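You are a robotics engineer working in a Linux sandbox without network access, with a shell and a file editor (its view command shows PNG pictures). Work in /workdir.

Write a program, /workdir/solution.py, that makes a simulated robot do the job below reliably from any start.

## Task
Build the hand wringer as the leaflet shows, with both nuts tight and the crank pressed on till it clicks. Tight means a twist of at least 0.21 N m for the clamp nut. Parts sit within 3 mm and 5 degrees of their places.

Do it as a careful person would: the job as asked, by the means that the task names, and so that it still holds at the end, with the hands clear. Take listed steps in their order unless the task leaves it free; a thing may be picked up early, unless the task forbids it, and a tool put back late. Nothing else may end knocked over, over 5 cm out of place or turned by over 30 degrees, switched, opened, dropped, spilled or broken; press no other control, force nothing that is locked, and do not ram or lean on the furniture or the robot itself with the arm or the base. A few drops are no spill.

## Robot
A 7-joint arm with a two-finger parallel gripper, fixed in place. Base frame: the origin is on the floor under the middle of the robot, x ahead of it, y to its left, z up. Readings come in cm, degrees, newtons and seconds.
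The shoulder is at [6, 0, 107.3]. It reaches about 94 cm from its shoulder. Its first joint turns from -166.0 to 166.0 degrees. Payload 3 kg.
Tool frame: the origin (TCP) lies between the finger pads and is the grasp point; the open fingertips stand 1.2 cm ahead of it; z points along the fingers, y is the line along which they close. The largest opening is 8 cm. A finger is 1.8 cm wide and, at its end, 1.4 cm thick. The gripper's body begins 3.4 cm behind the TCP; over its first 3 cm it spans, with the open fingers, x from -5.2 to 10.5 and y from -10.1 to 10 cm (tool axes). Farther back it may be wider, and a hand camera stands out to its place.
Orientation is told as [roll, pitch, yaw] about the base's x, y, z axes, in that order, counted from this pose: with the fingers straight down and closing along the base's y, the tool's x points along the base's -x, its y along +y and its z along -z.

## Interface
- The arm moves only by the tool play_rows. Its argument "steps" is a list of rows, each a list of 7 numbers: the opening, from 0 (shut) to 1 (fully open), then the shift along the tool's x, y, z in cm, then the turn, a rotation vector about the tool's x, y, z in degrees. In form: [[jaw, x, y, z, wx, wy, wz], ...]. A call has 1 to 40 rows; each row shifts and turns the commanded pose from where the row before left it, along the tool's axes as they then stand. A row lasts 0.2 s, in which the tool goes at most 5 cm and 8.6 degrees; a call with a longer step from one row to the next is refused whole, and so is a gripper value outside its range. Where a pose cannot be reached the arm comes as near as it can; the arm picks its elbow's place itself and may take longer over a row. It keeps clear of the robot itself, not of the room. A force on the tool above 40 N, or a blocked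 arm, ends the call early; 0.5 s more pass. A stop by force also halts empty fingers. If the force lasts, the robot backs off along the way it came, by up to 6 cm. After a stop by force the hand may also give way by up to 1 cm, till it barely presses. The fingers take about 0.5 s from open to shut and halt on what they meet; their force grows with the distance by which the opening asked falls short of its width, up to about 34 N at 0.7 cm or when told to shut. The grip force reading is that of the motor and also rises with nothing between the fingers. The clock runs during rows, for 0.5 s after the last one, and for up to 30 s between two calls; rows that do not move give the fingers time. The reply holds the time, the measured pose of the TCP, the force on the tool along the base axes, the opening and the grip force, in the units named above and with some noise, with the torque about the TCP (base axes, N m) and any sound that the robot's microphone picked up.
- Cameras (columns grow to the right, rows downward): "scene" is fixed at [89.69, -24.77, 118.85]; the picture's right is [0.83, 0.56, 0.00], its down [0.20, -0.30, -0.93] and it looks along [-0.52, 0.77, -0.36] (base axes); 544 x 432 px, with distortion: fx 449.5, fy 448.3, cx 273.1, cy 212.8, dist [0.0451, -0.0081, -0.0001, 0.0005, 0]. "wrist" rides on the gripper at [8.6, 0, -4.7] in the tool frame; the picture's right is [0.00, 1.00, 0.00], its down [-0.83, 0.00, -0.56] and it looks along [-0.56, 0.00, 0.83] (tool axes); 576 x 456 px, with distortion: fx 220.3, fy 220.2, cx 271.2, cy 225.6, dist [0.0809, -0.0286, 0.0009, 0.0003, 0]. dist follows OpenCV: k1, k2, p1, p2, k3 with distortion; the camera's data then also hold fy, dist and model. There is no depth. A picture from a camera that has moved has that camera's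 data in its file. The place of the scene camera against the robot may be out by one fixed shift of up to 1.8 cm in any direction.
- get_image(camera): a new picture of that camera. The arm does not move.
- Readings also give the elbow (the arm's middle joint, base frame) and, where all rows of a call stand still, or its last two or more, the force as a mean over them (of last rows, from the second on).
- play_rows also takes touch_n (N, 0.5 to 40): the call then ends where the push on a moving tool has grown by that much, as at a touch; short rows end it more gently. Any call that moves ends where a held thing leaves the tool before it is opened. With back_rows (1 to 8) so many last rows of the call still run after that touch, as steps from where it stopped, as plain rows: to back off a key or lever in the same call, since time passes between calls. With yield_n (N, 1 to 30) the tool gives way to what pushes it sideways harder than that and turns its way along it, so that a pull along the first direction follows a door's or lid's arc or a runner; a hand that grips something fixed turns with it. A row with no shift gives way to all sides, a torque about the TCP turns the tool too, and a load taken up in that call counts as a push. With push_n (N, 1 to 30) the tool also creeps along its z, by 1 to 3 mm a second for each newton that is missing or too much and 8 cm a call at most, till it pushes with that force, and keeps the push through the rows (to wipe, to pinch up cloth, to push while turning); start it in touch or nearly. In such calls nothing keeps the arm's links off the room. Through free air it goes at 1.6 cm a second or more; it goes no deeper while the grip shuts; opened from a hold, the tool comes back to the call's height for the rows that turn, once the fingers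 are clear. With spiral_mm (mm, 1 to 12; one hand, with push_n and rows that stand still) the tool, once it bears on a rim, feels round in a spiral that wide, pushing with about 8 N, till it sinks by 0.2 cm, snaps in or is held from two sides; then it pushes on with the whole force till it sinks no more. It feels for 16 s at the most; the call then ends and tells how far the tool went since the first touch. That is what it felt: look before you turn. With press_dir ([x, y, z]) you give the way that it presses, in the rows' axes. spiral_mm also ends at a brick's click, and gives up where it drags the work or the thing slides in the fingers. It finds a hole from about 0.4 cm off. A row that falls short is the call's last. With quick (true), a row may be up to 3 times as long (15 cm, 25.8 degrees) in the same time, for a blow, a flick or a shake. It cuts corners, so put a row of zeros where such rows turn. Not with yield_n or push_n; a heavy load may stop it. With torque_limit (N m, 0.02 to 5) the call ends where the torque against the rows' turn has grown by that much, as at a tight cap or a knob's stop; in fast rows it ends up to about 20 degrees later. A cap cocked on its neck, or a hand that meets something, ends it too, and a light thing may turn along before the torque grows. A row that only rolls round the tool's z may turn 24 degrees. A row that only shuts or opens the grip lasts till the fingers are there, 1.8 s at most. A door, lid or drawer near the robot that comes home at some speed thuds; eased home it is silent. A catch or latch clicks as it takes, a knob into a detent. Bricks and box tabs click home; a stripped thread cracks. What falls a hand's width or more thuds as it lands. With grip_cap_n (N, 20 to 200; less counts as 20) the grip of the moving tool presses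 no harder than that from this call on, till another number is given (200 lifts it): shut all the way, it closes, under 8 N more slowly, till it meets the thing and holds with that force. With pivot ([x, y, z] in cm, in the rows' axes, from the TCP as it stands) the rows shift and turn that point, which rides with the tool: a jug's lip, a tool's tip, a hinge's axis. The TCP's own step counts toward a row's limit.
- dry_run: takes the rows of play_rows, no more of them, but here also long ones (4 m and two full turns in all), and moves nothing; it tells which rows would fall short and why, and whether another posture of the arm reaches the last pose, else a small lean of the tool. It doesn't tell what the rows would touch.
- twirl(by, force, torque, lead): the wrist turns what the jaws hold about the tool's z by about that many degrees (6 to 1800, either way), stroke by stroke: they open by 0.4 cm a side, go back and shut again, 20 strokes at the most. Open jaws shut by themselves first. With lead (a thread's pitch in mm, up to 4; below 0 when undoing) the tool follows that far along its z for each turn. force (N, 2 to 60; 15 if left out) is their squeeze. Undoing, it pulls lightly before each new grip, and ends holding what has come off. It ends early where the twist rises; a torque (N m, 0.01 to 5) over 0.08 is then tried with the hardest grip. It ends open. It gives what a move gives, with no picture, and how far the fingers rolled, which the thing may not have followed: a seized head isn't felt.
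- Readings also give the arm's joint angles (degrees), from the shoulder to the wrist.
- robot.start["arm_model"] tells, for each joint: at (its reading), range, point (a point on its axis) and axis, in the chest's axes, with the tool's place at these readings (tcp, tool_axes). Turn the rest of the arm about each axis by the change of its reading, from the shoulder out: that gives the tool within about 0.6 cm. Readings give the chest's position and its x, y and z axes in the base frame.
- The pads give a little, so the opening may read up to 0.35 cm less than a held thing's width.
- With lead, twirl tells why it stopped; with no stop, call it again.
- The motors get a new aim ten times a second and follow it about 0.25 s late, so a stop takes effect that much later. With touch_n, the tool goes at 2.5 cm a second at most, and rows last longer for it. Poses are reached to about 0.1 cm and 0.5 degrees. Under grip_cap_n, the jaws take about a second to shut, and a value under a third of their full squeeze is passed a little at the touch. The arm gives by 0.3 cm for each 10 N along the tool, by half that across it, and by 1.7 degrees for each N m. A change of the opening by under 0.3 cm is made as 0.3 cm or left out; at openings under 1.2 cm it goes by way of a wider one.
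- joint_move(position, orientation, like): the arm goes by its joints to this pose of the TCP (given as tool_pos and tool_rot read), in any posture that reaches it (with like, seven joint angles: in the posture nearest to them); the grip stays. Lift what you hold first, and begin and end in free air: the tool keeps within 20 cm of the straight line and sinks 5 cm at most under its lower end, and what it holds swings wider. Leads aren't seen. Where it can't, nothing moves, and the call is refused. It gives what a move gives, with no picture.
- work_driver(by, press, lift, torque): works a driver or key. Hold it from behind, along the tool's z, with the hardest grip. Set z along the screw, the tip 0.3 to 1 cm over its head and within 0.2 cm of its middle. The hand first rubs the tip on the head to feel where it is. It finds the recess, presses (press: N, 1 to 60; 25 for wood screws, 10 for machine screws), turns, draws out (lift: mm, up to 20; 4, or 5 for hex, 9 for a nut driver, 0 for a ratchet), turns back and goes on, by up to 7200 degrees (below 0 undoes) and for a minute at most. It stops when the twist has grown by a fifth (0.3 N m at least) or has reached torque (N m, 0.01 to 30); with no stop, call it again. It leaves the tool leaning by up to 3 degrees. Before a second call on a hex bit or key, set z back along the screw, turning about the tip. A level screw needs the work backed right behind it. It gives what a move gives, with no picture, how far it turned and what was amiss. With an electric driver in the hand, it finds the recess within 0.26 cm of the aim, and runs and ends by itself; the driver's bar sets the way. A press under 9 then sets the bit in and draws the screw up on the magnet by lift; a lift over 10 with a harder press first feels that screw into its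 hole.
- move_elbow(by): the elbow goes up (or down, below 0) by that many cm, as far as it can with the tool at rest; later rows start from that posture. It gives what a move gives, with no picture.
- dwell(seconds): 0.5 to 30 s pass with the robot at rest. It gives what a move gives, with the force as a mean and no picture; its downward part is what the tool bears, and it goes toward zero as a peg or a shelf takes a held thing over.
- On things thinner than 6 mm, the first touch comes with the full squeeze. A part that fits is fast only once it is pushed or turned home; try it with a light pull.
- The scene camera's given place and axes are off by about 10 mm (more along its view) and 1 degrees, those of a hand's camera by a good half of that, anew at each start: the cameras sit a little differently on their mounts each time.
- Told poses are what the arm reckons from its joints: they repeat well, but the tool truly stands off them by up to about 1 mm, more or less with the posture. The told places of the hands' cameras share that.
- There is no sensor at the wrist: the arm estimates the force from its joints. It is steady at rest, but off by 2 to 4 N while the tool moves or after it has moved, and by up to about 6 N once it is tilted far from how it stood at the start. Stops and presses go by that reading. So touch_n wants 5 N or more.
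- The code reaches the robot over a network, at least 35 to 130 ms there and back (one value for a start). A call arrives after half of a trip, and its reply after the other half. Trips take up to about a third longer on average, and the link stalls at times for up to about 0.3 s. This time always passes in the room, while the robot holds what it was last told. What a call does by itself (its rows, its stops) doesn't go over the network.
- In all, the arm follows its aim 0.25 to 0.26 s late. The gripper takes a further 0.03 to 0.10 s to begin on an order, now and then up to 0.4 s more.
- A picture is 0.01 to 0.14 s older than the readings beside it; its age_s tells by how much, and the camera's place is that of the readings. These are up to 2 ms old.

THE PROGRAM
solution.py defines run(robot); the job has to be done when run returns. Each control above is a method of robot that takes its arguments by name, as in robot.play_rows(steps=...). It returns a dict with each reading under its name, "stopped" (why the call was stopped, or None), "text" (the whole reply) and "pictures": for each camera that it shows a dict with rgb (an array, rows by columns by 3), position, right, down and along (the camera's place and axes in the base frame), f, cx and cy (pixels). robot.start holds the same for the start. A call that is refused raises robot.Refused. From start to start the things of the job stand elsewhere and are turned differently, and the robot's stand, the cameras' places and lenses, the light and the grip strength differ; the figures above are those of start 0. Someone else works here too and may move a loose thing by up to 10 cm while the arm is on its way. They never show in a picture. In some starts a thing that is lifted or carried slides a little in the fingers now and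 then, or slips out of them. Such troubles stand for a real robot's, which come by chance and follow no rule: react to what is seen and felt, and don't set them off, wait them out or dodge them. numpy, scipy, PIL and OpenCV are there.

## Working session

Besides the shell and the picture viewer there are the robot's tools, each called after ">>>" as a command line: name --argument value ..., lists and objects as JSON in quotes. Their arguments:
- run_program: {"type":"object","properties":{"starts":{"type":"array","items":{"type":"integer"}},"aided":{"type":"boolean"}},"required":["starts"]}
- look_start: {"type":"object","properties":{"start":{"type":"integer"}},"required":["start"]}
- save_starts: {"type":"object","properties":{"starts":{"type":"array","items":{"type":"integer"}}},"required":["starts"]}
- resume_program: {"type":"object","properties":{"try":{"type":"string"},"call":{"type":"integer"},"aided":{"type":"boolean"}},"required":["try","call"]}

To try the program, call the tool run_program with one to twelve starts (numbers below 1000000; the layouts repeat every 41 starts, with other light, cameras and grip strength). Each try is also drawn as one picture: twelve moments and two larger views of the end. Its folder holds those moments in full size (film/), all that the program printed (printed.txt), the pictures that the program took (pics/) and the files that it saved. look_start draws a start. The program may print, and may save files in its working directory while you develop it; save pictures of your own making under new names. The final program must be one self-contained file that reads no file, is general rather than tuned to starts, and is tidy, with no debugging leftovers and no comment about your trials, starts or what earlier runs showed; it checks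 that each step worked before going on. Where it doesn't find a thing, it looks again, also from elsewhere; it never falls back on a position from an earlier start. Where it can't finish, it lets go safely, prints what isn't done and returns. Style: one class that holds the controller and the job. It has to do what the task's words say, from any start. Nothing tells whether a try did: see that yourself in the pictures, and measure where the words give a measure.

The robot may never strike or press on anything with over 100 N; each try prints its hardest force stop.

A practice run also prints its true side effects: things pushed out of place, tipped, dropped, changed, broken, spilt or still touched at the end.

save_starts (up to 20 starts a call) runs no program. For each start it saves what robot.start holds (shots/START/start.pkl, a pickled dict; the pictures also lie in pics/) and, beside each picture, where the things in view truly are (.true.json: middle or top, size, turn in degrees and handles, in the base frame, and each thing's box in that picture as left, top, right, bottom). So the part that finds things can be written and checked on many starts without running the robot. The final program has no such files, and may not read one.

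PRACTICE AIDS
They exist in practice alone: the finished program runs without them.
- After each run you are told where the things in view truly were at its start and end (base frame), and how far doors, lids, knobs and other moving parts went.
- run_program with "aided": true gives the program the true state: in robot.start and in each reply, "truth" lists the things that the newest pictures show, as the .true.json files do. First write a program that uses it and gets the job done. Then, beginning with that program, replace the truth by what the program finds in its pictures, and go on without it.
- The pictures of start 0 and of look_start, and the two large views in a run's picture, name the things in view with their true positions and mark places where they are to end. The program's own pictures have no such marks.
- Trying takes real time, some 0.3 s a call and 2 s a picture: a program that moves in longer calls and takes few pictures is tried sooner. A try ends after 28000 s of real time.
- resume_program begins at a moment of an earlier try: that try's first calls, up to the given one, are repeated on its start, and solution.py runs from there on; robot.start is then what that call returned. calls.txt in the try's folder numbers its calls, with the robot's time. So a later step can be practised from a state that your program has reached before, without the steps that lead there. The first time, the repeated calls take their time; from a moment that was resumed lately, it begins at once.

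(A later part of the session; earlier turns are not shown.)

```bash
cd /workdir && cat src/p3_arm.py src/p4_seeing.py
```

```text
class WringerJob:
    """The controller and the job. A step that does not work out raises RuntimeError."""

    def __init__(self, robot):
        self.robot = robot
        self.troubles = (RuntimeError, ValueError, robot.Refused)
        self.arm = robot.start["arm_model"]
        self.chest = np.array(robot.start["chest position"], float)
        self.shoulder = self.chest + self.arm["point"][0]
        points, axes = np.array(self.arm["point"], float), unit(np.array(self.arm["axis"], float))
        self.hinges = np.dstack([np.c_[points, np.ones(7)], np.c_[axes, np.zeros(7)]])
        self.twists = np.array([np.r_[np.c_[np.cross(np.eye(3), a), np.cross(p, a)], np.zeros((1, 4))]
                                for p, a in zip(points, axes)])
        self.flange = pose(self.arm["tcp"], np.array(self.arm["tool_axes"]).T)
        self.jaw = 8.0
        self.mount = np.eye(4)
        self.table, self.table_tone = TABLE, None
        self.frame, self.things = None, []
        self.held, self.in_hand, self.way_back = None, None, None
        self.awkward, self.inspections, self.clicked = [], [], False
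        self.cloud, self.ground = cloud_of(()), None
        self.random = np.random.default_rng(0)
        self.sync(robot.start)

    # ------------------------------------------------------------ the arm's geometry

    def forward(self, joints):
        """The tool's pose, and a point and the axis of each joint, at these joint angles."""
        angles = np.radians(np.subtract(joints, self.arm["at"]))[:, None, None]
        links = [pose(self.chest)]
        for T in np.eye(4) + np.sin(angles) * self.twists + (1 - np.cos(angles)) * (self.twists @ self.twists):
            links.append(links[-1] @ T)
        points, axes = (np.array(links[:7])[:, :3] @ self.hinges).transpose(2, 0, 1)
        return links[7] @ self.flange, points, axes

    def follow(self, joints, T, margin=4, elbow_fixed=False):
        """The joint angles that the arm takes from `joints` to reach T, or None near its limits."""
        q = np.array(joints, float)
        for _ in range(25):
            tool, points, axes = self.forward(q)
            error = np.concatenate([T[:3, 3] - tool[:3, 3], 0.4 * turn_of(T[:3, :3] @ tool[:3, :3].T)])
            if np.linalg.norm(error) < 0.05:
                low, high = np.array(self.arm["range"]).T
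                return q if (q > low + margin).all() and (q < high - margin).all() and q[3] > 28 + margin else None
            slopes = np.vstack([np.radians(cross(axes.T, (tool[:3, 3] - points).T)), 0.4 * axes.T])
            slopes[:, 2] *= not elbow_fixed
            change = np.linalg.solve(slopes.T @ slopes + 1e-4 * np.eye(7), slopes.T @ error)
            q += change * min(1, 25 / np.abs(change).max())
        return None

    def posture(self, T, elbow=0):
        """Joint angles with the elbow on top, swung by about that angle, that reach T well, or None."""
        c = self.polar(T)
        if np.linalg.norm(apply(T, (0, 0, -20.7)) - self.shoulder) > 81:
            return None
        return self.follow([c[0] - 0.7 * elbow, c[1] - 35, elbow, 170 - 1.1 * c[1], 0, 60, -c[5]], T, 6, True)

    def polar(self, T):
        """A pose as bearing from the shoulder, radius, height, lean (two angles) and twist."""
        way = T[:3, 3] - self.shoulder
        R = turn((0, 0, -bearing(way))) @ T[:3, :3] @ DOWN
        tilt = unit(np.cross((0, 0, 1), R[:, 2])) * np.degrees(np.arccos(np.clip(R[2, 2], -1, 1)))
        twist = wrap(turn_of(turn(-tilt) @ R)[2], -135)
        return np.array([bearing(way), np.hypot(way[0], way[1]), T[2, 3], tilt[0], tilt[1], twist])

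    def swing(self, start, goal):
        """Poses from start to goal round the shoulder, the wrist turning the way that it can."""
        a, b = self.polar(start), self.polar(goal)
        n = 2 + int(max(apart(start, goal)[0] / 2.5, np.abs(b - a)[3:].max() / 8))
        return [shift(*self.shoulder[:2]) @ spin(z=c[0])
                @ pose((c[1], 0, c[2]), turn((c[3], c[4], 0)) @ turn((0, 0, c[5])) @ DOWN)
                for c in np.linspace(a, b, n)]

    def raised(self, T, height, inward):
        rise = max(0, height - T[2, 3])
        return shift(*(rise * inward * unit(self.shoulder[:2] - T[:2, 3])), rise) @ T

    # ------------------------------------------------------------ keeping clear

    def map_room(self, without=None):
        """Notes where everything stands, for the checks that follow."""
        things = [t for t in self.things if t.seen and t is not without and t is not self.held]
        self.cloud = cloud_of(tuple((t.name, tuple(t.pose.flat)) for t in things))

    def gap(self, solids):
        """The least room, beyond their margins, between the solids and the table or anything on it."""
        margins = np.array([MARGINS.get(s.paint, 0) for s in solids])
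        middles = np.array([s.pose[:3, 3] for s in solids])
        sizes = np.linalg.norm([s.half for s in solids], axis=1) + margins
        least = min([3.0] + [lowest(solids[i]) - self.table - margins[i]
                             for i in np.flatnonzero(middles[:, 2] - sizes < self.table + 3)])
        bounds = self.cloud.query(middles, distance_upper_bound=sizes.max() + 3)[0] - sizes
        for i in np.argsort(bounds):
            if bounds[i] < least:
                near = self.cloud.data[self.cloud.query_ball_point(middles[i], sizes[i] + least, return_sorted=False)]
                least = depth_outside(solids[i], near).min(initial=least + margins[i]) - margins[i]
        return least

    def body(self, joints, on_tool=()):
        """The solids of the hand and the arm, with more that are given in the tool's axes."""
        tool, points, axes = self.forward(joints)
        solids = placed(tool, [*PALM, *on_tool])
        for axis, link in ((axes[4], FOREARM), (axes[6], WRIST)):
            solids += placed(pose(points[5], np.array([cross(axes[5], axis), axes[5], axis]).T), link)
        return solids

    def arm_gap(self, joints, jaw, load=()):
        return self.gap(self.body(joints, [*fingers(jaw), *load]))

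    def trace(self, joints, path, jaw, load=(), spare=0.0, slack=0.0):
        """The joint angles at the path's end, or None if the arm can't follow it and keep clear.

        Away from the path's ends it keeps `spare` more room; `slack` is what may be missing anywhere."""
        marks = np.r_[0, np.cumsum([max(d, a / 6) for d, a in map(apart, path, path[1:])])]
        for T, mark in zip(path[1:], marks[1:]):
            joints = self.follow(joints, T, 4 - 8 * slack)
            wanted = np.clip(0.15 * min(mark, marks[-1] - mark) - 0.3, 0, spare) - slack
            if joints is None or self.arm_gap(joints, jaw, load) < wanted:
                return None
        return joints

    def way_up(self, joints, start, jaw, load=(), slack=0.0):
        """A path between the pose and where nothing stands, clear both ways, and the joint angles on top; or None."""
        for first, inward in product((0, 9, 18), (0, 0.35, 0.7, -0.45)):
            corner = shift(z=first) @ start
            path = straight(start, corner) + straight(corner, self.raised(corner, self.table + OPEN_AIR, inward))
            end = self.trace(joints, path, jaw, load, 0.8, slack) if inward or not first else None
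            if end is not None and self.trace(end, path[::-1], jaw, load, slack=slack + 0.2) is not None:
                return path, end
        return None

    # ------------------------------------------------------------ moving

    def read(self, reply):
        axes = Rotation.from_euler("xyz", reply["tool_rot"], degrees=True).as_matrix() @ DOWN
        self.reply, self.tool, self.width = reply, pose(reply["tool_pos"], axes), reply["width"]
        self.joints = np.array(reply["joint angles"], float)
        self.clicked |= any(word in str(reply.get("heard")) for word in ("snap", "click"))

    def sync(self, reply):
        """Reads a reply after which the arm aims at where it stands."""
        self.read(reply)
        self.aim = self.tool

    def play(self, poses, **options):
        """Runs one row per pose; tells why the arm stopped early, or None."""
        for i in range(0, len(poses), 40):
            rows = []
            for T in poses[i:i + 40]:
                step, self.aim = inverse(self.aim) @ T, T
                rows.append([float(v) for v in (self.jaw / 8, *step[:3, 3], *turn_of(step))])
            self.read(self.robot.play_rows(steps=rows, **options))
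            distance, angle = apart(self.aim, self.tool)
            stopped = self.reply["stopped"] or (distance > 1.5 and "the arm fell short") or None
            strayed = stopped or distance > 0.4 or angle > 1.5 or set(options) - {"touch_n"}
            self.aim = self.tool if strayed else blend(self.aim, self.tool, 0.15)
            if stopped:
                return stopped
        return None

    @staticmethod
    def paced(path, speed):
        """Rows' poses along a path of close poses: at most `speed` cm a row, easing in and out."""
        marks = np.r_[0, np.cumsum([max(d / speed, a / min(8, 4 * speed), 1e-6)
                                    for d, a in map(apart, path, path[1:])])]
        if marks[-1] < 1e-3:
            return []
        n = int(np.ceil(marks[-1])) + (2 if marks[-1] > 1.5 and speed > 0.5 else 0)
        weights = np.minimum(1, np.minimum(np.arange(n) + 0.5, n - 0.5 - np.arange(n)) / (2 if speed > 0.5 else 0.5))
        at = np.interp(np.cumsum(weights) / weights.sum() * marks[-1], marks, np.arange(len(path)))
        index = np.minimum(at.astype(int), len(path) - 2)
        return [blend(path[i], path[i + 1], a - i) for i, a in zip(index, at)]

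    def line(self, goal, speed=1.5):
        """Goes straight through free air."""
        self.go([self.aim, goal], speed=speed)

    def feel(self, goal, speed=0.3, force=6):
        """Goes straight and slowly; tells whether it touched something on the way."""
        start, way = self.aim, (goal - self.aim)[:3, 3]
        stopped = self.play(self.paced([start, goal], speed), touch_n=force)
        if stopped and "as much as was asked" not in stopped:
            raise RuntimeError(stopped)
        if stopped:
            self.aim = blend(start, goal, (self.tool - start)[:3, 3] @ way / (way @ way))
        return bool(stopped)

    def set_jaw(self, opening):
        self.jaw = float(np.clip(opening, 0, 8))
        self.play([self.aim] * 3)

    def go(self, *paths, speed=2.4):
        stopped = self.play([T for path in paths for T in self.paced(path, speed)])
        if stopped:
            raise RuntimeError(stopped)

    def load(self):
        return placed(self.in_hand, SHAPES[self.held.name]) if self.held else []

    def any_way_up(self, joints, start):
        """A way up with what the hand holds now, with less room if need be; or None."""
        jaw = self.width if self.held else self.jaw
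        return next(filter(None, (self.way_up(joints, start, jaw, self.load(), slack) for slack in SLACKS)), None)

    def rise(self):
        """Goes up to where nothing stands; where the map shows no clear way, it feels its way."""
        self.map_room()
        way = self.any_way_up(self.joints, self.aim)
        if way:
            self.go(way[0])
        elif self.feel(self.raised(self.aim, self.table + OPEN_AIR, 0.35), 0.5, 8):
            raise RuntimeError("something is in the way")

    def travel(self, goal, like, then=None):
        """Goes to the goal by the lowest clear way, in a posture that can go straight on to `then`.

        Where no low way gives such a posture, it goes high up and changes to the posture `like` there."""
        self.map_room()
        jaw, load = self.width if self.held else self.jaw, self.load()
        low = max(self.aim[2, 3], goal[2, 3])
        for height, inward in product(np.arange(low, max(low + 1, self.table + OPEN_AIR), 4), (0, 0.35, 0.7)):
            a, b = self.raised(self.aim, height, inward), self.raised(goal, height, inward)
            legs = [straight(self.aim, a), self.swing(a, b), straight(b, goal)]
            end = self.trace(self.joints, sum(legs, []), max(jaw, self.width), load, 2.0, 0.05)
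            if end is not None:
                onward = then is None or self.trace(end, straight(goal, then), jaw) is not None
                if onward and (self.held or abs(end[2] - like[2]) < 35) and self.way_up(end, goal, jaw, load):
                    return self.go(*legs)
                break
        back = self.any_way_up(like, goal)
        if not back:
            raise RuntimeError("no clear way")
        self.rise()
        self.change_posture(back[1])
        if self.trace(self.joints, back[0][::-1], jaw, load, slack=0.5) is None:
            raise RuntimeError("the arm did not take the posture")
        return self.go(back[0][::-1])

    def change_posture(self, joints):
        """Goes to these joint angles, by way of a high pose if the direct way is tight."""
        if min(self.arm_gap(q, self.width, self.load()) for q in np.linspace(self.joints, joints, 15)) < 2.9:
            high = shift(*self.shoulder[:2]) @ spin(z=self.polar(self.aim)[0]) @ pose((48, 0, self.table + 55), DOWN)
            self.go_by_joints(self.posture(high))
        self.go_by_joints(joints)

    def go_by_joints(self, joints, splits=3):
        """Where the robot refuses to go in one move, it goes in halves."""
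        T = self.forward(joints)[0]
        angles = Rotation.from_matrix(T[:3, :3] @ DOWN).as_euler("xyz", degrees=True)
        try:
            self.sync(self.robot.joint_move(position=T[:3, 3].tolist(), orientation=angles.tolist(),
                                            like=joints.tolist()))
        except self.robot.Refused:
            if not splits:
                raise
            self.go_by_joints((self.joints + joints) / 2, splits - 1)
            self.go_by_joints(joints, splits - 1)
        if self.reply["stopped"]:
            raise RuntimeError(self.reply["stopped"])

    # ------------------------------------------------------------ seeing

    def view_of(self, picture, wrist):
        axes = Rotation.from_matrix(np.c_[picture["right"], picture["down"], picture["along"]])
        told = pose(picture["position"], axes.as_matrix())
        view = SimpleNamespace(
            rgb=picture["rgb"].astype(np.float32), told=told, pose=told, masks={}, hand=[],
            focal=np.array([picture["f"], picture.get("fy", picture["f"])]),
            centre=np.array([picture["cx"], picture["cy"]]),
            dist=np.array(picture.get("dist", np.zeros(5)), float), table=self.table_tone)
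        if wrist:
            view.tool, view.width, view.pose = told @ inverse(CAMERA), self.width, told @ self.mount
            view.hand = placed(view.tool, fingers(self.width) + PALM[:1])
        if not wrist or view.table is None:
            view.table = np.float32([0.06, 0.15, np.percentile(tones(view.rgb)[..., 2], 60)])
        return view

    def look(self, camera="wrist"):
< truncated lines 280-366 >
...     scores = np.array([np.sqrt(sample(soft, project(view, spots[:, None] + apply(spin(z=yaw), marks))))
                                   .mean(1) for yaw in yaws])
                i, j = np.unravel_index(scores.argmax(), scores.shape)
                guess = np.r_[spots[j, :2], yaws[i]]
            if scores.max() > best_score:
                away = bearing(guess[:2] - self.shoulder[:2])
                yaw = away + wrap(2 * (guess[2] + 90 - away)) / 2 - 90
                best, best_score = shift(guess[0], guess[1], self.table) @ spin(z=yaw), scores.max()
        return best, best_score

    def find_frame(self):
        """Finds the frame with the hand camera; the scene camera tells where to look first."""
        self.line(self.raised(self.aim, self.table + 36, 0), 3)
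        guess, score = self.spot_frame(self.view_of(self.robot.start["pictures"]["scene"], False))
        targets = [guess[:3, 3]] if score > 0.6 else []
        targets += [apply(shift(*self.shoulder[:2], self.table) @ spin(z=a), (60, 0, 0))
                    for a in (0, 40, 80, 120, -40, -80, -120)]
        for target in targets:
            for _ in range(2):
                view = self.look_from_above(target, bearing(target - self.shoulder), 68, 44)
                guess, score = self.spot_frame(view) if view else (None, 0)
                if score < 0.5:
                    break
                motion, quality = self.fit(placed(guess, SHAPES["frame"]), guess, [view],
                                           (3, 3, 1, 1, 1, 8), (10, 6, 4, 2))
                guess = motion @ guess
                if quality > 0.5:
                    self.frame = guess
                    ring = [(x, y, 0) for x in np.arange(-30, 31, 1.5) for y in np.arange(-18, 16, 1.5)]
                    pixels = project(view, apply(guess, ring))
                    seen = sample(tones(view.rgb), pixels[in_picture(view, pixels)])
                    self.table_tone = view.table = np.median(seen[seen[:, 2] > np.median(seen[:, 2]) - 0.15], 0)
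                    view.masks.clear()
                    return view
                target = guess[:3, 3]
        raise RuntimeError("the frame was not found")

    def calibrate(self, views):
        """Finds the frame's pose and how the hand camera really sits, from views all round."""
        start, x = self.frame, np.zeros(12)
        start = shift(*start[:2, 3], self.table) @ spin(z=bearing(start[:3, 0]))
        for reach in (12, 8, 5, 3, 2, 2):
            seen = []
            for view in views:
                view.pose = view.told @ nudge(x[6:])
                now = start @ nudge(x[:6])
                points, *rest = match_outline(view, placed(now, SHAPES["frame"]), (), reach)
                seen.append((view, apply(inverse(now), points), *rest))

            def misfit(z):
                frame, mount = start @ nudge(z[:6]), nudge(z[6:])
                return np.concatenate([
                    ((project(view, apply(frame, points), view.told @ mount) - edges) * normals).sum(1)
                    for view, points, edges, normals, _ in seen])

            x = solve(misfit, x, (3, 3, 0.02, 0.01, 0.01, 5, 0.6, 0.6, 0.6, 1, 1, 1), max(0.35, reach / 6))
        self.frame, self.mount = start @ nudge(x[:6]), nudge(x[6:])
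        self.table = self.frame[2, 3]
        for view in views:
            view.pose = view.told @ self.mount
        return (np.abs(misfit(x)) < 1).sum() / sum(s[-1] for s in seen)

    def views_round(self, plan):
        """Pictures from places that are given in the frame's axes, as far as the arm gets to them."""
        for spot, heading, dip, distance in plan:
            way = bearing(self.frame[:3, 1]) + heading
            view = self.look_from_above(apply(self.frame, spot), way, dip, distance)
            if view:
                yield view

    def solids_besides(self, part=None):
        return [s for t in self.things if t.seen and t is not part for s in shape_of(t)]

    def spot_leaflet(self, views):
        """The pose of the leaflet, which stands behind the frame."""
        rim = [(x, 0, 0, -1) for x in range(-20, 21, 4)] + [(21 * k, y, k, 0) for k in SIDES for y in range(2, 20, 3)]
        rim = np.array(rim, float)
        marks = [apply(spin(x=54), np.c_[rim[:, :2] + step * rim[:, 2:], 0 * rim[:, 0]]) for step in (-1.5, 1.5)]
        poses = np.array([self.frame @ shift(x, y) @ spin(z=yaw) for x in range(-24, 25, 2)
                          for y in np.arange(7, 36, 1.5) for yaw in range(-32, 33, 4)])
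        inner, outer = (apply_all(poses, points) for points in marks)
        scores = 0
        for view in views:
            soft = cv2.GaussianBlur(likeness(view, "paper") * ~covered(view, view.hand), (0, 0), 2)
            table = (1 - soft) * ~covered(view, view.hand)
            scores += (sample(soft, project(view, inner)) * sample(table, project(view, outer))).sum(1)
        best = poses[scores.argmax()]
        return self.fit(placed(best, SHAPES["leaflet"]), best, views, (3, 3, 0.01, 0.01, 0.01, 5),
                        (12, 8, 4), self.solids_besides())[0] @ best

    def settle(self, name, T, views, others, loose=1.0, level=True):
        """The pose of a part that lies about at T, and how well it fits the pictures."""
        anchor = pose(apply(T, SHAPES[name][0].pose[:3, 3]))
        sigma = (loose, loose, *((0.02, 0.05, 0.05) if level else (0.5, 12, 12)), 15 * loose)
        motion, quality = self.fit(placed(T, SHAPES[name]), anchor, views, sigma, (8, 5, 3, 3), others)
        T = motion @ T
        if name == "beam":
            ways = [T, T @ spin(z=180)]
            T = min(ways, key=lambda way: self.brightness(views, apply(way, BEAM_HOLES)) + 0.7 * (way is not T))
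        return T, quality

    @staticmethod
    def brightness(views, points):
        """How much brighter than the table the points look, summed over the pictures that show them."""
        shown = [(view, pixel) for view in views for pixel in project(view, points) if in_picture(view, pixel)]
        return sum(min(0, sample(likeness(view, "bright"), pixel)) for view, pixel in shown)

    def turned_ways(self, name, ways):
        """For each way of lying, its poses all round with the part's main solid over the origin."""
        middle = SHAPES[name][0].pose[:3, 3]
        ways = [shift(*-apply(way, middle)[:2], self.table) @ way for way in ways]
        return [np.array([spin(z=yaw) @ way for yaw in range(0, 360, 15)]) for way in ways]

    def match(self, name, seed, ways, span, views, others):
        """Poses of the part within `span` of the seed, each with how well it fits; the best first."""
        ticks, fits = np.linspace(-span, span, 5), []
        for way in self.turned_ways(name, ways):
            poses = np.array([seed @ shift(x, y) @ way for x in ticks for y in ticks])
            scores = sum(filled(view, SHAPES[name], poses.reshape(-1, 4, 4)) for view in views).reshape(25, -1)
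            best = scores.max(0).argmax()
            for k in (best, (best + (12 if SIZES[name] > 9 else 6)) % 24):
                fits.append(self.settle(name, poses[scores[:, k].argmax(), k], views, others))
        return sorted(fits, key=lambda fit: -fit[1])

    def spot(self, name, views, ways, anywhere=False):
        """The poses at which the pictures show a part of that name, the surest first."""
        main, others = SHAPES[name][0], self.solids_besides()
        known = [s for s in others if not anywhere or s.paint not in ("green", "rest", "tray")]
        length, poses = 2 * max(main.half.max(), 1.2), np.vstack(self.turned_ways(name, ways))
        seeds = []
        for view in views:
            for border in patches(view, main.paint, known):
                rim = on_level(view, border, poses[0, 2, 3])
                middle, sides, yaw = cv2.minAreaRect(rim[:, :2].astype(np.float32))
                if 0.5 * length < max(sides) < 1.3 * length + 3 and np.linalg.norm(middle - self.frame[:2, 3]) < 70:
                    seed = shift(*middle) @ spin(z=yaw)
                    shares = sorted(filled(other, SHAPES[name], seed @ poses).max() for other in views)
                    seeds.append((np.mean(shares[-3:]), seed))
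        found, tried = [], []
        for share, seed in sorted(seeds, key=lambda item: -item[0]):
            if share > 0.3 and len(tried) < 6 and all(apart(seed, other)[0] > 0.6 * length for other in tried):
                tried.append(seed)
                found.append(self.match(name, seed, ways, max(0.3, length / 16), views, others)[0])
        found.sort(key=lambda fit: -fit[1])
        return [fit for i, fit in enumerate(found) if all(apart(fit[0], T)[0] > 0.6 * length for T, _ in found[:i])]

    def find_parts(self, views, names):
        """Finds in the pictures the parts that stand as they were laid out."""
        for name in names:
            missing = [t for t in self.things if t.name == name and not t.seen]
            for part, (T, quality) in zip(missing, self.spot(name, views, RESTING[name][:1]) if missing else ()):
                part.pose, part.seen = T, quality > KINDS[name].sure

    def pose_at(self, name, middle, views):
        """The pose, flat or leaning, in which a part near that point best fits the pictures; None if none does."""
        solids, others, kind = SHAPES[name], self.solids_besides(), KINDS[name]
        centre, paints = solids[0].pose[:3, 3], {s.paint for s in solids} - {"steel", "axis"}
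        glimpses = [glimpse(view, middle, 1.1 * SIZES[name] + 2.2, paints, others) for view in views]
        self.map_room()

        def covering(T):
            return agreement(placed(T, solids), glimpses)

        def rated(T, quality=0, bonus=0):
            share = covering(T) - 0.5 * max(0, abs(self.gap(placed(T, solids)) - 0.1) - 0.25)
            return SimpleNamespace(pose=T, share=share, quality=quality, rating=2.5 * share + quality + bonus)

        def shaken(T, spread):
            anchor, steps = pose(apply(T, centre)), spread * np.repeat([1, 50 / SIZES[name]], 3)
            return anchor @ nudge(self.random.normal(0, steps)) @ inverse(anchor) @ T

        lying = self.match(name, shift(*middle[:2]), RESTING[name], 0.6, views, others)
        flat = foremost([rated(*fit, 0.15) for fit in lying], 3)
        faint = "cream" in paints
        if flat[0].quality > max(kind.close, kind.sure) and flat[0].share > (0.05 if faint else 0.5):
            return flat[0].pose
        if faint:
            return None
        shifts = self.random.uniform((-2, -2, -0.3), (2, 2, 2), (150, 3))
        start = apply(max((shift(*way) @ flat[0].pose for way in shifts), key=covering), centre)
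        tumbled = [rated(pose(start, R) @ shift(*-centre)) for R in Rotation.random(250, self.random).as_matrix()]
        pool = [rated(fit.pose) for fit in flat + foremost(tumbled, 7)]
        for spread in np.geomspace(0.5, 0.06, 90):
            pool = [foremost([fit, rated(shaken(fit.pose, spread))])[0] for fit in pool]
        leaning = [rated(*self.settle(name, fit.pose, views, others, 0.3, False)) for fit in foremost(pool, 6)]
        fit = foremost(flat + leaning)[0]
        return fit.pose if fit.quality > 0.6 * kind.sure and fit.share > 0.42 else None

    def inspect(self, part, T):
        """Looks at a place from close by and from several sides, to see whether and how the part lies there."""
        self.inspections.append((part.name, T))
        middle = apply(T, SHAPES[part.name][0].pose[:3, 3])
        views = self.close_views(middle, SIZES[part.name])
        for view in views:
            self.notice_changes(view)
        T = self.pose_at(part.name, middle, views) if len(views) > 1 else None
        if T is not None:
            part.pose, part.seen, part.inspected = T, True, True

    def search(self, lost):
        """Looks for these parts over their last places, then all round. Places that misled it are passed over."""
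        spots = [apply(inverse(self.frame), (*t.pose[:2, 3], self.table)) for t in lost[:2]]
        plan = [(spot, heading, 72, 30) for spot in spots for heading in (-35, 45)] + SURVEY + WIDER_SURVEY
        views, hints, earlier = [], [], len(self.inspections)

        def follow_up(least, count):
            for share, part, T in sorted(hints, key=lambda hint: -hint[0]):
                same = [i for i, (name, place) in enumerate(self.inspections)
                        if name == part.name and apart(T, place)[0] < 1 + SIZES[name] / 3]
                fresh = len(same) < 3 and max(same, default=-1) < earlier
                if fresh and not part.seen and share > least and len(self.inspections) < earlier + count:
                    self.inspect(part, T)
            return all(t.seen for t in lost)

        for view in self.views_round(plan if lost else []):
            views.append(view)
            hints += [(quality / KINDS[t.name].sure, t, T) for t in lost if not t.seen and len(views) > 1
                      for T, quality in self.spot(t.name, views[-4:], RESTING[t.name], len(views) > 3)]
            if follow_up(0.75, 3 * len(lost)):
                return
        if not follow_up(0.3, 6 * len(lost)):
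            self.inspections.clear()

    def take_stock(self):
        """Finds the frame, the leaflet and every part."""
        views = [self.find_frame(), *self.views_round(SURVEY)]
        if self.calibrate(views) < 0.6:
            raise RuntimeError("the frame could not be measured")
        self.things = [thing("frame", self.frame)]
        self.things.append(thing("leaflet", self.spot_leaflet(views)))
        self.things += [thing(name, self.frame, seen=False) for name, _ in STEPS]
        self.find_parts(views, ("top roller", "drive roller"))
        a, b = (t for t in self.things if t.name.endswith("roller"))
        if a.seen and b.seen and apart(a.pose, b.pose)[0] < 7:
            self.things.append(thing("rest", pose((*(a.pose + b.pose)[:2, 3] / 2, self.table), a.pose[:3, :3])))
        self.find_parts(views, RESTING)
        self.search([t for t in self.things if not t.seen])
        self.things.sort(key=lambda t: -t.pose[:3, 3] @ self.frame[:3, 0])
        self.map_room()
        points = self.cloud.data[1:]
        self.ground = cv2.convexHull(points[points[:, 2] < self.table + 2.5, :2].astype(np.float32))

    def notice_changes(self, view):
        """Counts as lost each loose part that should be in the picture and is not."""
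        for part in self.things:
            shown = in_picture(view, project(view, apply(part.pose, SKINS[part.name]))).mean() > 0.7
            if part.loose and part.seen and part is not self.held and shown and apart(part.pose, view.pose)[0] < 35:
                kind, others = KINDS[part.name], self.solids_besides(part)
                alike = painted(view, shape_of(part), others)
                if len(alike) > 100 and alike.mean() < 0.25 * kind.alike:
                    part.seen = self.settle(part.name, part.pose, [view], others, 0.3)[1] > 0.6 * kind.sure
```

```bash
cd /workdir && sed -n 18,112p src/p4_seeing.py
```

```text
    def look(self, camera="wrist"):
        return self.view_of(self.robot.get_image(camera=camera)["pictures"][camera], camera == "wrist")

    @staticmethod
    def sight(target, heading, dip, distance):
        """The tool's pose from which the hand camera looks at the target."""
        camera = spin(z=heading) @ spin(y=dip) @ pose((-distance, 0, 0), [[0, 0, 1], [1, 0, 0], [0, 1, 0]])
        return pose(target) @ camera @ inverse(CAMERA)

    def look_from(self, T):
        """A picture with the tool at that pose, or None if the arm does not get there."""
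        joints = self.posture(T)
        self.map_room()
        if joints is None or self.arm_gap(joints, self.width) < 2 or not self.way_up(joints, T, self.width):
            return None
        self.travel(T, joints)
        return self.look()

    def look_from_above(self, target, heading, dip, distance):
        """A picture from as near there as the arm reaches, with the tool well over everything."""
        out = bearing(target - self.shoulder)
        places = (self.sight(target, heading + share * wrap(out - heading), dip - 30 * share, distance + 16 * share)
                  for share in np.linspace(0, 1, 8))
        return next(filter(None, (self.look_from(self.raised(T, self.table + 30, 0)) for T in places)), None)

    def close_views(self, target, size):
        """Up to three pictures of a spot from close by, from directions well apart in which little hides it."""
        solids, marks, places = self.solids_besides(), target + np.r_[np.eye(3)[:2], -np.eye(3)[:2]] * 1.2, []
        for heading, dip, distance in product(range(0, 360, 30), (45, 60, 75), size + np.array([15, 21, 29])):
            T = self.sight(target, heading, dip, distance)
            eye = (T @ CAMERA)[:3, 3]
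            hidden = np.mean(cast(solids, eye, unit(marks - eye))[1] < distance - 2.5)
            if T[2, 3] > self.table + 9 and hidden < 0.6:
                cost = distance / 8 + 4 * hidden + abs(self.polar(T)[5] - 20) / 200
                places.append(SimpleNamespace(tool=T, way=unit(target - eye), cost=cost))
        views = []
        while places and len(views) < 3:
            places.sort(key=lambda place: -place.cost)
            chosen = places.pop()
            view = self.look_from(chosen.tool)
            if view:
                views.append(view)
                for place in places:
                    place.cost += 8 * max(0, place.way @ chosen.way - 0.65)
        return views

    @staticmethod
    def fit(solids, anchor, views, sigma, reaches, others=()):
        """The motion that lays the solids' outline on the pictures' edges, and the share that then fits.

        `sigma` tells how far the solids may be off along and about the anchor's axes."""
        def motion(six):
            return anchor @ nudge(six) @ inverse(anchor)

        def misfit(six):
            return np.concatenate([((project(view, apply(motion(six), points)) - edges) * normals).sum(1)
                                   for view, points, edges, normals, _ in seen])

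        x = np.zeros(6)
        near = min(np.linalg.norm(view.pose[:3, 3] - anchor[:3, 3]) for view in views)
        slack = 0.7 + 0.06 * views[0].focal[0] / near
        for reach in reaches:
            matches = [match_outline(view, placed(motion(x), solids), others, reach) for view in views]
            seen = [(view, apply(inverse(motion(x)), m[0]), *m[1:]) for view, m in zip(views, matches)]
            x = solve(misfit, x, sigma, max(0.4 * slack, reach / 6))
        return motion(x), (np.abs(misfit(x)) < slack).sum() / (sum(m[-1] for m in matches) + 8)

    def spot_frame(self, view):
        """The frame's rough pose from the green in one picture, and how well that fits."""
        green = likeness(view, "green")
        marks = [(k * CHEEK, y, z) for k in SIDES for y in (-2.1, 2.1) for z in np.arange(3, 17, 1.5)]
        marks += [(x, y, 1) for x in np.arange(-12, 13, 2.0) for y in (-4.8, 4.8)]
        marks = np.array(marks)
        _, labels, stats, _ = cv2.connectedComponentsWithStats((green > 0.5).astype(np.uint8))
        best, best_score = None, 0
        for label in 1 + np.argsort(-stats[1:, cv2.CC_STAT_AREA])[:4]:
            if stats[label, cv2.CC_STAT_AREA] < 150:
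                break
            pixels = np.argwhere(labels == label)[::5, ::-1]
            guess = np.r_[np.median(on_level(view, pixels, self.table + 4), 0)[:2], 0]
            if not 20 < np.linalg.norm(guess[:2] - self.shoulder[:2]) < 110:
                continue
            for blur, span, gap, fan, angle in ((4, 16, 2, 90, 10), (2, 3, 0.75, 10, 2.5)):
                soft = cv2.GaussianBlur(green, (0, 0), blur)
                ticks = np.arange(-span, span + 0.1, gap)
                spots = np.array([(guess[0] + x, guess[1] + y, self.table) for x in ticks for y in ticks])
                yaws = guess[2] + np.arange(-fan, fan, angle)
                scores = np.array([np.sqrt(sample(soft, project(view, spots[:, None] + apply(spin(z=yaw), marks))))
                                   .mean(1) for yaw in yaws])
                i, j = np.unravel_index(scores.argmax(), scores.shape)
                guess = np.r_[spots[j, :2], yaws[i]]
            if scores.max() > best_score:
                away = bearing(guess[:2] - self.shoulder[:2])
                yaw = away + wrap(2 * (guess[2] + 90 - away)) / 2 - 90
```

```bash
cd /workdir && cat src/p5_grasps.py
```

```text
    # ------------------------------------------------------------ choosing grips

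    @staticmethod
    def pinches(part):
        """The pinches that the part offers from above: each with the part's pose and the upright tool's."""
        stances = [part.pose @ twin for twin in KINDS[part.name].twins]
        upmost = max(stance[2, 2] for stance in stances)
        for stance, pinch, sign in product(stances, KINDS[part.name].pinches, SIDES):
            closing = sign * stance[:3, pinch.axis]
            repeated = sign < 0 and pinch.axis == 0 and len(stances) > 9
            if abs(closing[2]) < 0.45 and stance[2, 2] > upmost - 0.6 and not repeated:
                across = unit(np.cross(closing, (0, 0, -1)))
                yield pinch, stance, pose(apply(stance, pinch.point), np.c_[across, closing, np.cross(across, closing)])

    def grip_at(self, pinch, stance, upright, tilt, aside=0.0, higher=0.0, roll=0.0, yaw=0.0):
        """A grip that leans by `tilt`. Off centre or askew, it counts on the jaws to drag the part into line."""
        square = upright @ spin(y=tilt) @ shift(z=-pinch.back)
        tool = upright @ spin(z=yaw) @ spin(x=roll) @ spin(y=tilt) @ shift(0, aside, -pinch.back)
        span = round(pinch.width + 2 * abs(aside) + 0.03 * (abs(yaw) + abs(roll)), 1)
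        tips = min(map(lowest, placed(tool, fingers(min(8, span + 2)))))
        lift = max(higher, self.table + 0.22 - tips)
        cost = lean(square) / 7 + abs(pinch.point[0]) / 3 + abs(self.polar(tool)[5] - 45) / 200
        cost += 2 * abs(aside) + 3 * higher + abs(roll) / 3 + abs(yaw) / 6
        return SimpleNamespace(tool=shift(z=lift) @ tool, in_hand=inverse(shift(z=lift) @ square) @ stance,
                               width=pinch.width, span=span, lift=lift, cost=cost, elbows=ELBOWS)

    def grips(self, part):
        """Square grips on the part's pinches."""
        grips = (self.grip_at(*pinch, tilt) for pinch in self.pinches(part) for tilt in range(-49, 50, 7))
        return [grip for grip in grips if grip.lift < 0.7]

    def rough_grips(self, part):
        """Grips off centre and askew for a part in a tight corner, found by a random search for room."""
        top = apply(part.pose, skin(SHAPES[part.name][:1], 0.5))[:, 2].max()
        low, high = np.array([(-58, -2.3, 0, -20, -42, -90), (58, 2.3, 0.7, 20, 42, 90)])
        self.map_room()

        def rated(pinch, way):
            grip = self.grip_at(*pinch, *way[:5])
            grip.pinch, grip.way, grip.elbows, grip.rating = pinch, way, way[5:], -9
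            joints = self.posture(grip.tool, way[5])
            if joints is not None and grip.span < 7.3:
                jaws = placed(grip.tool, fingers(grip.span + 0.7))
                bite = top - max(lowest(s) for s in jaws if s.paint == "pad")
                room = min(0.5, self.gap(self.body(joints)), 0.4 + self.gap(jaws), 3 * bite - 1.5)
                grip.rating = room - 0.02 * grip.cost - abs(way[5]) / 1000
                grip.cost += 10 * (0.5 - room)
            return grip

        pool = [rated(pinch, self.random.uniform(low, high)) for pinch in islice(cycle(self.pinches(part)), 4000)]
        pool = foremost(pool, 24)
        for spread in np.geomspace(0.1, 0.015, 200):
            trials = [rated(grip.pinch, np.clip(self.random.normal(grip.way, spread * (high - low)), low, high))
                      for grip in pool]
            pool = [foremost(pair)[0] for pair in zip(pool, trials)]
        return pool

    def reach(self, T, jaw, lead_in, load=(), elbows=ELBOWS):
        """A posture `lead_in` off T that has a way up with the load and from which the tool goes straight to T.

        Gives its joint angles and a cost for a swung elbow and tight room, or None."""
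        if self.gap(placed(T, PALM + fingers(jaw))) < 0:
            return None
        before = shift(*lead_in) @ T
        for elbow in elbows:
            joints = self.posture(T, elbow)
            if joints is not None and self.arm_gap(joints, jaw) >= 0:
                joints = self.trace(joints, straight(T, before), jaw)
                if joints is not None and self.way_up(joints, before, jaw, load):
                    return joints, abs(elbow) / 20 + 2 * max(0, 1 - self.gap(placed(T, PALM)))
        return None

    def plan_pick(self, part, grips, plan):
        """The best of the grips for which `plan` finds a way to set the part down, or None."""
        best, reached = None, {}
        for grip in sorted(grips, key=lambda grip: grip.cost):
            if best and grip.cost > best.total - best.put.cost - 0.5:
                break
            key = grip.tool.round(2).tobytes()
            if key not in reached:
                self.map_room()
                load = placed(grip.in_hand, SHAPES[part.name])
                jaws = np.minimum(8, grip.span + np.array([2, 1.3, 0.7])).round(1)
                ways = ((jaw, self.reach(grip.tool, jaw, HOVER, load, grip.elbows)) for jaw in jaws)
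                reached[key] = next(((jaw, *way) for jaw, way in ways if way), None)
            if reached[key]:
                self.map_room(without=part)
                grip.jaw, grip.joints, cost = reached[key]
                grip.plan, grip.put = plan, plan(grip.in_hand, grip.width)
                if grip.put:
                    grip.total = grip.cost + cost + grip.put.cost + (grip.span + 2 - grip.jaw) / 2
                    best = grip if not best or grip.total < best.total else best
        return best

    def release_pose(self, name, seat, in_hand, width):
        """The tool's pose at which it lets the part go: at the seat, or as deep in the slot as it gets."""
        tool = seat @ inverse(in_hand)
        if tool[2, 2] > -np.cos(np.radians(KINDS[name].lean)):
            return None
        top = 0 if name == "crank" else KINDS[name].entered - 0.3
        best = None
        for rise in np.linspace(top, 0, 1 + int(top / 0.1)):
            if self.gap(placed(shift(z=rise) @ tool, PALM + fingers(width + 0.8))) < 0:
                break
            best = shift(z=rise) @ tool
        return best

    def plan_seating(self, name, seat, in_hand, width):
        """How to bring the part, held like this, to its seat; None if that can't be done."""
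        turns = {"nut": [spin(z=a) for a in range(0, 360, 30)],
                 "crank": [spin(x=a) for a in (0, 180)]}.get(name, SAME)
        seats = sorted((seat @ way for way in turns), key=lambda T: abs(self.polar(T @ inverse(in_hand))[5] - 20))
        for seat in seats:
            release = self.release_pose(name, seat, in_hand, width)
            if release is not None:
                bottom = min(map(lowest, placed(release @ in_hand, SHAPES[name])))
                lead_in = 4 * seat[:3, 0] if name == "crank" else (0, 0, self.table + STUD_TOP + 0.7 - bottom)
                reached = self.reach(release, width + 0.8, lead_in, placed(in_hand, SHAPES[name]))
                if reached:
                    cost = reached[1] + lean(release) / 10 + abs(self.polar(release)[5] - 20) / 100
                    cost += 3 * (name == "beam" and in_hand[0, 3] > -4)
                    return SimpleNamespace(goal=seat, release=release, before=shift(*lead_in) @ release,
                                           joints=reached[0], cost=cost, in_hand=in_hand)
        return None

    def open_spots(self, part):
        """Places on the table with room all round, within the ground that the kit covered."""
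        self.map_room(without=part)
        size, ticks = SIZES[part.name], np.arange(-44, 45, 2.0)
        spots = apply(self.frame, [(x, y, 0) for x in ticks for y in ticks])[:, :2]
        inside = np.array([cv2.pointPolygonTest(self.ground, tuple(spot), True) for spot in spots])
        spots = spots[inside > min(size, 4) - 2]
        points = self.cloud.data
        high, low = (cKDTree(points[points[:, 2] > self.table + z, :2]).query(spots)[0] for z in (5, -1))
        way = spots - self.shoulder[:2]
        radius, ahead = np.linalg.norm(way, axis=1), np.linalg.norm(self.frame[:2, 3] - self.shoulder[:2])
        toward_edge = (self.frame[:2, 3] - spots) @ self.frame[:2, 1]
        shortfalls = (14 - high, 2 * (size + 5 - low), radius - ahead, np.abs(radius - 53) - 11, (toward_edge - 8) / 3)
        cost = np.maximum(0, shortfalls).sum(0) + 0.03 * np.linalg.norm(spots - part.pose[:2, 3], axis=1)
        chosen = []
        for i in np.argsort(cost):
            if low[i] > min(size, 4) + 1.5 and all(np.linalg.norm(spots[i] - spot) > 5 for spot in chosen):
                chosen.append(spots[i])
        return chosen[:5]

    def table_release(self, name, stance, in_hand, width):
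        """The tool's pose over the origin from which the part drops into the stance, and how far short it is.

        Where the hand would meet the table, it lets go a little higher, or before the turn is complete."""
        for short in (0, 7, -7, 13, -13):
            tool = stance @ inverse(in_hand) @ spin(y=short) @ in_hand
            tool = pose((0, 0, 0), tool[:3, :3]) @ inverse(in_hand)
            rest = self.table - min(map(lowest, placed(tool @ in_hand, SHAPES[name])))
            hand = placed(tool, PALM + fingers(width + 1))
            clear = self.table + 0.03 - min(lowest(s) - MARGINS[s.paint] for s in hand)
            if tool[2, 2] < -np.cos(np.radians(54)) and clear < rest + 0.5:
                return shift(z=max(rest, clear)) @ tool, abs(short) / 7 + 4 * max(0, clear - rest)
        return None, None

    def plan_setting_down(self, name, spots, stance, in_hand, width):
        """How to set the part down in that stance on one of the spots; None if that can't be done."""
        tool, cost = self.table_release(name, stance, in_hand, width)
        yaws = (0, 180, 30, -30, 210, 150, 60, -60, 90, -90) if cost is not None else ()
        for (rank, spot), yaw in product(enumerate(spots), yaws):
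            place = shift(*spot) @ spin(z=bearing(self.frame[:3, 0]) + yaw)
            goal, release = place @ pose(axes=stance[:3, :3]), place @ tool
            goal[2, 3] = self.table - min(map(lowest, placed(goal, SHAPES[name])))
            free = self.gap(placed(shift(z=1) @ goal, SHAPES[name])) > 0.9
            reached = free and self.reach(release, width + 1, HOVER, placed(in_hand, SHAPES[name]), ELBOWS[:3])
            if reached and reached[1] < 3.2:
                return SimpleNamespace(goal=goal, release=release, before=shift(*HOVER) @ release, joints=reached[0],
                                       cost=cost + reached[1] + rank + lean(release) / 20, in_hand=in_hand)
        return None

    def ways_down(self, part):
        """Plans for setting the part down on an open spot, those that leave it most upright first."""
        spots = self.open_spots(part)
        stances = [stance for way in RESTING[part.name] for stance in (way, inverse(way))]
        stances = {(stance[:3, :3].round(2) + 0).tobytes(): stance for stance in stances}
        return [partial(self.plan_setting_down, part.name, spots, stance) for stance in stances.values()]

    def plan_move(self, part, grips):
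        """A grip with which the part gets to an open spot, as upright as it can be made in one go."""
        return next(filter(None, (self.plan_pick(part, grips, plan) for plan in self.ways_down(part))), None)

    def plan_fitting(self, part, side):
        """A grip with which the part gets to its seat in one go, or None."""
        plan = partial(self.plan_seating, part.name, self.seat_of(part.name, side))
        return self.plan_pick(part, self.grips(part), plan)

    def seat_of(self, name, side):
        x, y, z = KINDS[name].seat
        return self.frame @ shift(side * x, y, z)
```

```bash
cd /workdir && cat src/p6_job.py
```

```text
    # ------------------------------------------------------------ handling a part

    def lower(self, goal):
        """Goes down to the goal, minding for anything in the way."""
        for force in (6, 8):
            if not self.feel(goal, 0.5, force) or apart(self.tool, goal)[0] < 0.35:
                return
        raise RuntimeError("something is in the way")

    def back_off(self):
        if self.way_back is not None:
            self.line(self.way_back)
            self.way_back = None

    def let_go(self, opening):
        self.held.pose, self.held = self.tool @ self.in_hand, None
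        self.set_jaw(opening)
        self.back_off()

    def take(self, part, grip):
        """Looks at the part from close by, grips it and lifts it."""
        self.jaw, views = grip.jaw, []
        if SIZES[part.name] > 9:
            across = min((bearing(k * part.pose[:3, 1]) for k in SIDES),
                         key=lambda way: abs(wrap(way - bearing(part.pose[:3, 3] - self.shoulder) - 20)))
            views = [view for view in [self.look_from_above(part.pose[:3, 3], across, 75, 24)] if view]
        self.travel(shift(*HOVER) @ grip.tool, grip.joints, grip.tool)
        view, others = self.look(), self.solids_besides(part)
        self.notice_changes(view)
        T, quality = self.settle(part.name, part.pose, [view], others, 0.3)
        clear = quality > KINDS[part.name].close and apart(T, part.pose)[0] < 0.8
        if not (part.seen and (clear or part.inspected)):
            part.seen = False
            raise RuntimeError("the part is not where it lay")
        if not clear:
            T = part.pose
        elif views:
            T = self.settle(part.name, T, views + [view], others, 0.3)[0]
        tool, part.pose = T @ inverse(part.pose) @ grip.tool, T
        distance, angle = apart(tool, grip.tool)
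        if distance > 0.45 or angle > 6:
            raise RuntimeError("the part lies otherwise than planned for")
        self.way_back = shift(*HOVER) @ tool
        self.line(shift(z=4) @ tool, 1.0)
        self.lower(tool)
        self.set_jaw(0)
        if abs(self.width + 0.08 - grip.width) > 0.3:
            self.set_jaw(grip.jaw)
            part.seen = False
            raise RuntimeError("the grip missed")
        self.held, self.in_hand, part.inspected = part, grip.in_hand, False
        self.back_off()
        self.check_hold()

    def check_hold(self):
        """Sees how the part sits between the fingers now. The crank can also roll on its round handle."""
        if self.width < 0.25:
            raise RuntimeError("the part slipped out")
        view = self.look()
        T = view.tool @ self.in_hand
        wobble, lead = ((5, 3, 0.5), 0.05) if self.held.name == "crank" else ((1, 4, 0.5), 0.15)
        slid, turned = (self.fit(placed(T, SHAPES[self.held.name]), view.tool, [view], (0.3, 0.06, 0.3, *angles),
                                 (14, 9, 5, 3), self.solids_besides(self.held))
                        for angles in ((0.3, 0.3, 0.3), wobble))
        motion, quality = turned if turned[1] > slid[1] + lead else slid
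        distance, angle = apart(motion @ T, T)
        if quality > 0.45 and max(distance, angle / 20) > KINDS[self.held.name].slid:
            self.in_hand = inverse(view.tool) @ motion @ T

    def carry(self, plan, width):
        """Brings the held part to where `plan` wants it, planning anew if it slides."""
        for _ in range(3):
            self.map_room()
            put = plan(self.in_hand, width)
            if not put:
                break
            self.travel(put.before, put.joints, put.release)
            self.check_hold()
            regrip = put.in_hand @ inverse(self.in_hand)
            distance, angle = apart(regrip, np.eye(4))
            if distance < 0.35 and angle < 4:
                put.before, put.release = put.before @ regrip, put.release @ regrip
                return put
        raise RuntimeError("the part sits badly in the fingers")

    def set_down(self, plan, width):
        """Puts the held part on the table."""
        put = self.carry(plan, width)
        self.way_back = put.before
        self.line(shift(z=1.5) @ put.release, 1.0)
        self.feel(shift(z=0.03) @ put.release, 0.2, 6)
        part = self.held
        self.let_go(width + 1)
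        part.pose = put.goal

    def insert(self, put, way):
        """Slides the held part toward its seat. Where it meets a rim, it tries next to where it got deepest."""
        kind = KINDS[self.held.name]
        across = np.array([np.cross(self.frame[:3, 1], way), self.frame[:3, 1]])
        deeper = 0.25 if kind.entered < 0.5 else 0
        untried, tried = list(SEARCH), []

        def short():
            return (put.goal - self.tool @ self.in_hand)[:3, 3] @ way

        def doubt(offset):
            best = min((left for _, left in tried), default=0)
            lessons = (min(0.3, np.linalg.norm(offset - other)) * max(-1, 1 - 16 * (left - best))
                       for other, left in tried)
            return np.linalg.norm(offset) + sum(lessons)

        self.line(put.before, 0.5)
        while untried:
            offset = untried.pop(np.argmin([doubt(offset) for offset in untried]))
            goal = shift(*(offset @ across + deeper * way)) @ put.release
            self.line(shift(*(way * ((self.aim - goal)[:3, 3] @ way))) @ goal, 0.3)
            for force in (6, 10, 15):
                if not self.feel(goal, 0.15, force) or short() < kind.entered:
                    return
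                if short() > kind.mouth - 0.35:
                    break
            tried.append((offset, short()))
            self.line(shift(*(-0.4 * way)) @ self.aim, 0.3)
        raise RuntimeError("the part does not go in")

    def seat(self, plan, width, side):
        """Brings the held part to its place and makes it fast there."""
        part, put = self.held, self.carry(plan, width)
        self.way_back, self.clicked = put.before, False
        way = unit((put.release - put.before)[:3, 3])
        self.insert(put, way)
        if part.name == "nut":
            self.tighten(put.goal)
        elif part.name == "crank":
            self.press_home(put.release, way)
        self.let_go(width + 0.8)
        if not self.confirm(part, put.goal, side):
            raise RuntimeError("the part is not in its place")

    def tighten(self, seat):
        """Spins the nut down till the twist stops it, and tries that once more. If it jams early, it comes off."""
        stops, turned = 0, 0
        for by, twist in TWIRLS:
            self.sync(self.robot.twirl(by=120 if stops else by, force=15, torque=twist, lead=PITCH))
            stops += "rose to the torque" in self.reply["text"]
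            turned += by
            upright = spin(z=bearing(self.tool[:3, 1]) - 90) @ pose(axes=DOWN)
            self.jaw, self.way_back = self.width, shift(*seat[:3, 3] + (0, 0, 5)) @ upright
            self.line(shift(*seat[:3, 3] + (0, 0, 0.85)) @ upright, 0.3)
            if stops == 2 or stops and turned < 2000:
                break
        if not stops or turned < 2000:
            self.unscrew()
            raise RuntimeError("the nut does not get tight")

    def unscrew(self):
        """Takes the nut off its stud and keeps hold of it; if that fails, the nut counts as lost."""
        for _ in range(4):
            self.sync(self.robot.twirl(by=-1080, force=40, lead=-PITCH))
            self.way_back = shift(z=4.5) @ self.aim
            if abs(self.width - NUT_WIDTH) < 0.3:
                self.jaw = 0
                return
        self.held.seen, self.held = False, None
        self.set_jaw(NUT_WIDTH + 1.5)

    def press_home(self, release, way):
        """Pushes the crank on, harder each time, till it clicks."""
        for force in (8, 14, 20, 26, 32):
            if self.clicked:
                break
            self.feel(shift(*(2 * way)) @ release, 0.1, force)
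        self.line(blend(self.tool, release, 0.5), 0.2)
        if not self.clicked:
            raise RuntimeError("the crank does not click")

    def shows(self, part, side):
        """Checks, from one side after another if need be, whether the part is at its pose."""
        spot = apply(inverse(self.frame), part.pose[:3, 3])
        for view in chain([self.look()], self.views_round((spot, k * 55 * side, 62, 24) for k in (1, -1, 0))):
            alike = painted(view, shape_of(part), self.solids_besides(part))
            if len(alike) > 60 and alike.mean() > KINDS[part.name].alike:
                return True
        return False

    def confirm(self, part, seat, side):
        """Counts the part as fitted if it shows in its seat, and as lost if not."""
        part.pose, part.loose, part.seen = seat, False, True
        if not self.shows(part, side):
            part.loose, part.seen = True, False
        return part.seen

    def recover(self):
        """Gets the hand free and empty after something went wrong."""
        if self.held and self.width < 0.25:
            self.held.pose, self.held.seen, self.held = self.tool, False, None
        self.back_off()
        if self.held:
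            part, width = self.held, self.width + 0.08
            self.check_hold()
            twin = max(KINDS[part.name].twins, key=lambda way: (self.tool @ self.in_hand @ way)[2, 2])
            self.in_hand = self.in_hand @ twin
            plans = self.ways_down(part)
            self.set_down(lambda *hold: next(filter(None, (plan(*hold) for plan in plans)), None), width)
            part.seen = False

    # ------------------------------------------------------------ the job

    def persist(self, name, action, tries=16):
        """Repeats the action till it tells that it is through, clearing up after each failure."""
        setbacks, failed = [], False
        for _ in range(tries):
            try:
                if failed:
                    self.recover()
                failed = False
                self.search([t for t in self.things if not t.seen and (t.name == name or not t.missed)])
                for item in self.things:
                    item.missed = not item.seen
                if action():
                    return
            except self.troubles as trouble:
                print(f"{name}: {trouble}")
                failed = True
                setbacks.append(str(trouble))
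                if setbacks[-5:].count(setbacks[-1]) == 5:
                    break
        raise RuntimeError(f"gave up on the {name}")

    def move_aside(self, part):
        """Carries the part to an open spot; tells whether there was a way to."""
        grip = self.plan_move(part, self.grips(part)) or self.plan_move(part, self.rough_grips(part))
        if grip:
            part.moves += 1
            self.take(part, grip)
            self.set_down(grip.plan, grip.width)
            self.awkward = [t for t in self.awkward if t is not part]
        return bool(grip)

    def look_ahead(self):
        """Notes the parts that the growing wringer would put out of the hand's reach."""
        real, self.things = self.things, [copy(t) for t in self.things]
        for name, side in STEPS:
            part, original = next((t, r) for t, r in zip(self.things, real) if t.name == name and t.loose)
            if part.seen and not (self.plan_fitting(part, side) or self.plan_move(part, self.grips(part))):
                self.awkward.append(original)
            part.pose, part.loose, part.seen = self.seat_of(name, side), False, True
        self.things = real

    def try_step(self, name, side):
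        """Fits one part, or else moves something that has to be moved first; tells whether it is fitted."""
        if any(self.move_aside(part) for part in self.awkward if part.loose and part.seen):
            return False
        lost = [t for t in self.things if t.name == name and not t.seen and name not in ("nut", "crank")]
        if lost and self.confirm(lost[0], self.seat_of(name, side), side):
            return True
        loose = sorted((t for t in self.things if t.loose and t.seen), key=lambda t: t.moves)
        parts = [t for t in loose if t.name == name]
        for part in parts:
            grip = self.plan_fitting(part, side)
            if grip:
                self.take(part, grip)
                self.seat(grip.plan, grip.width, side)
                return True
        near = [t for t in loose if t.name != name and any(apart(t.pose, p.pose)[0] < 14 for p in parts)]
        if not any(self.move_aside(part) for part in parts + [t for t in near if not t.moves]):
            for part in parts:
                part.seen = False
            raise RuntimeError("no way to take it" if parts else "not found")
        return False

    def hang_crank(self):
        """Nudges the crank's handle round with the shut fingers; tells whether it then hangs as in the leaflet."""
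        crank = next(t for t in self.things if t.name == "crank")
        side = np.sign(crank.pose[:3, 1] @ self.frame[:3, 1])
        arc = [(5.6 * np.cos(a) + 2.44 * np.sin(a), DRIVE_Z - 5.6 * np.sin(a) + 2.4 * np.cos(a))
               for a in np.radians(np.arange(0, 91, 5))]
        tips = [(5.6, DRIVE_Z + 5), *arc, (3.6, 3), (4.5, 9)]
        self.jaw = 0
        for tilt in (25, 32, 18):
            stance = spin(y=tilt) @ spin(z=180) @ pose(axes=DOWN)
            path = [self.frame @ shift(17.6, side * y, z) @ stance for y, z in tips]
            self.map_room(without=crank)
            reached = self.reach(path[0], 0, (0, 0, 1))
            if reached and self.trace(reached[0], path, 0) is not None:
                self.travel(path[0], reached[0])
                self.way_back = path[0]
                stopped = self.play(self.paced(path, 0.4), touch_n=12)
                if stopped:
                    raise RuntimeError(stopped)
                self.way_back = None
                level, crank.pose = crank.pose, self.seat_of("crank", 1) @ spin(x=-90)
                if self.shows(crank, 1):
                    return True
                crank.pose = level
        return False

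    def let_go_here(self):
        """The last resort: lowers what the hand still holds till it touches something, and opens."""
        if self.held:
            self.feel(shift(z=self.table - self.aim[2, 3]) @ self.aim, 0.5, 6)
            self.let_go(self.width + 1)

    def build(self):
        todo = list(STEPS)
        try:
            self.take_stock()
            self.look_ahead()
            while todo:
                self.persist(todo[0][0], partial(self.try_step, *todo[0]))
                todo.pop(0)
            self.persist("crank's last turn", self.hang_crank, 2)
            print("The wringer is built.")
        except self.troubles as trouble:
            print(f"Stopped: {trouble}. Not fitted: {', '.join(name for name, _ in todo) or 'nothing'}.")
        finally:
            for step in (self.recover, self.let_go_here, self.rise):
                with suppress(*self.troubles):
                    step()


def run(robot):
    WringerJob(robot).build()
```

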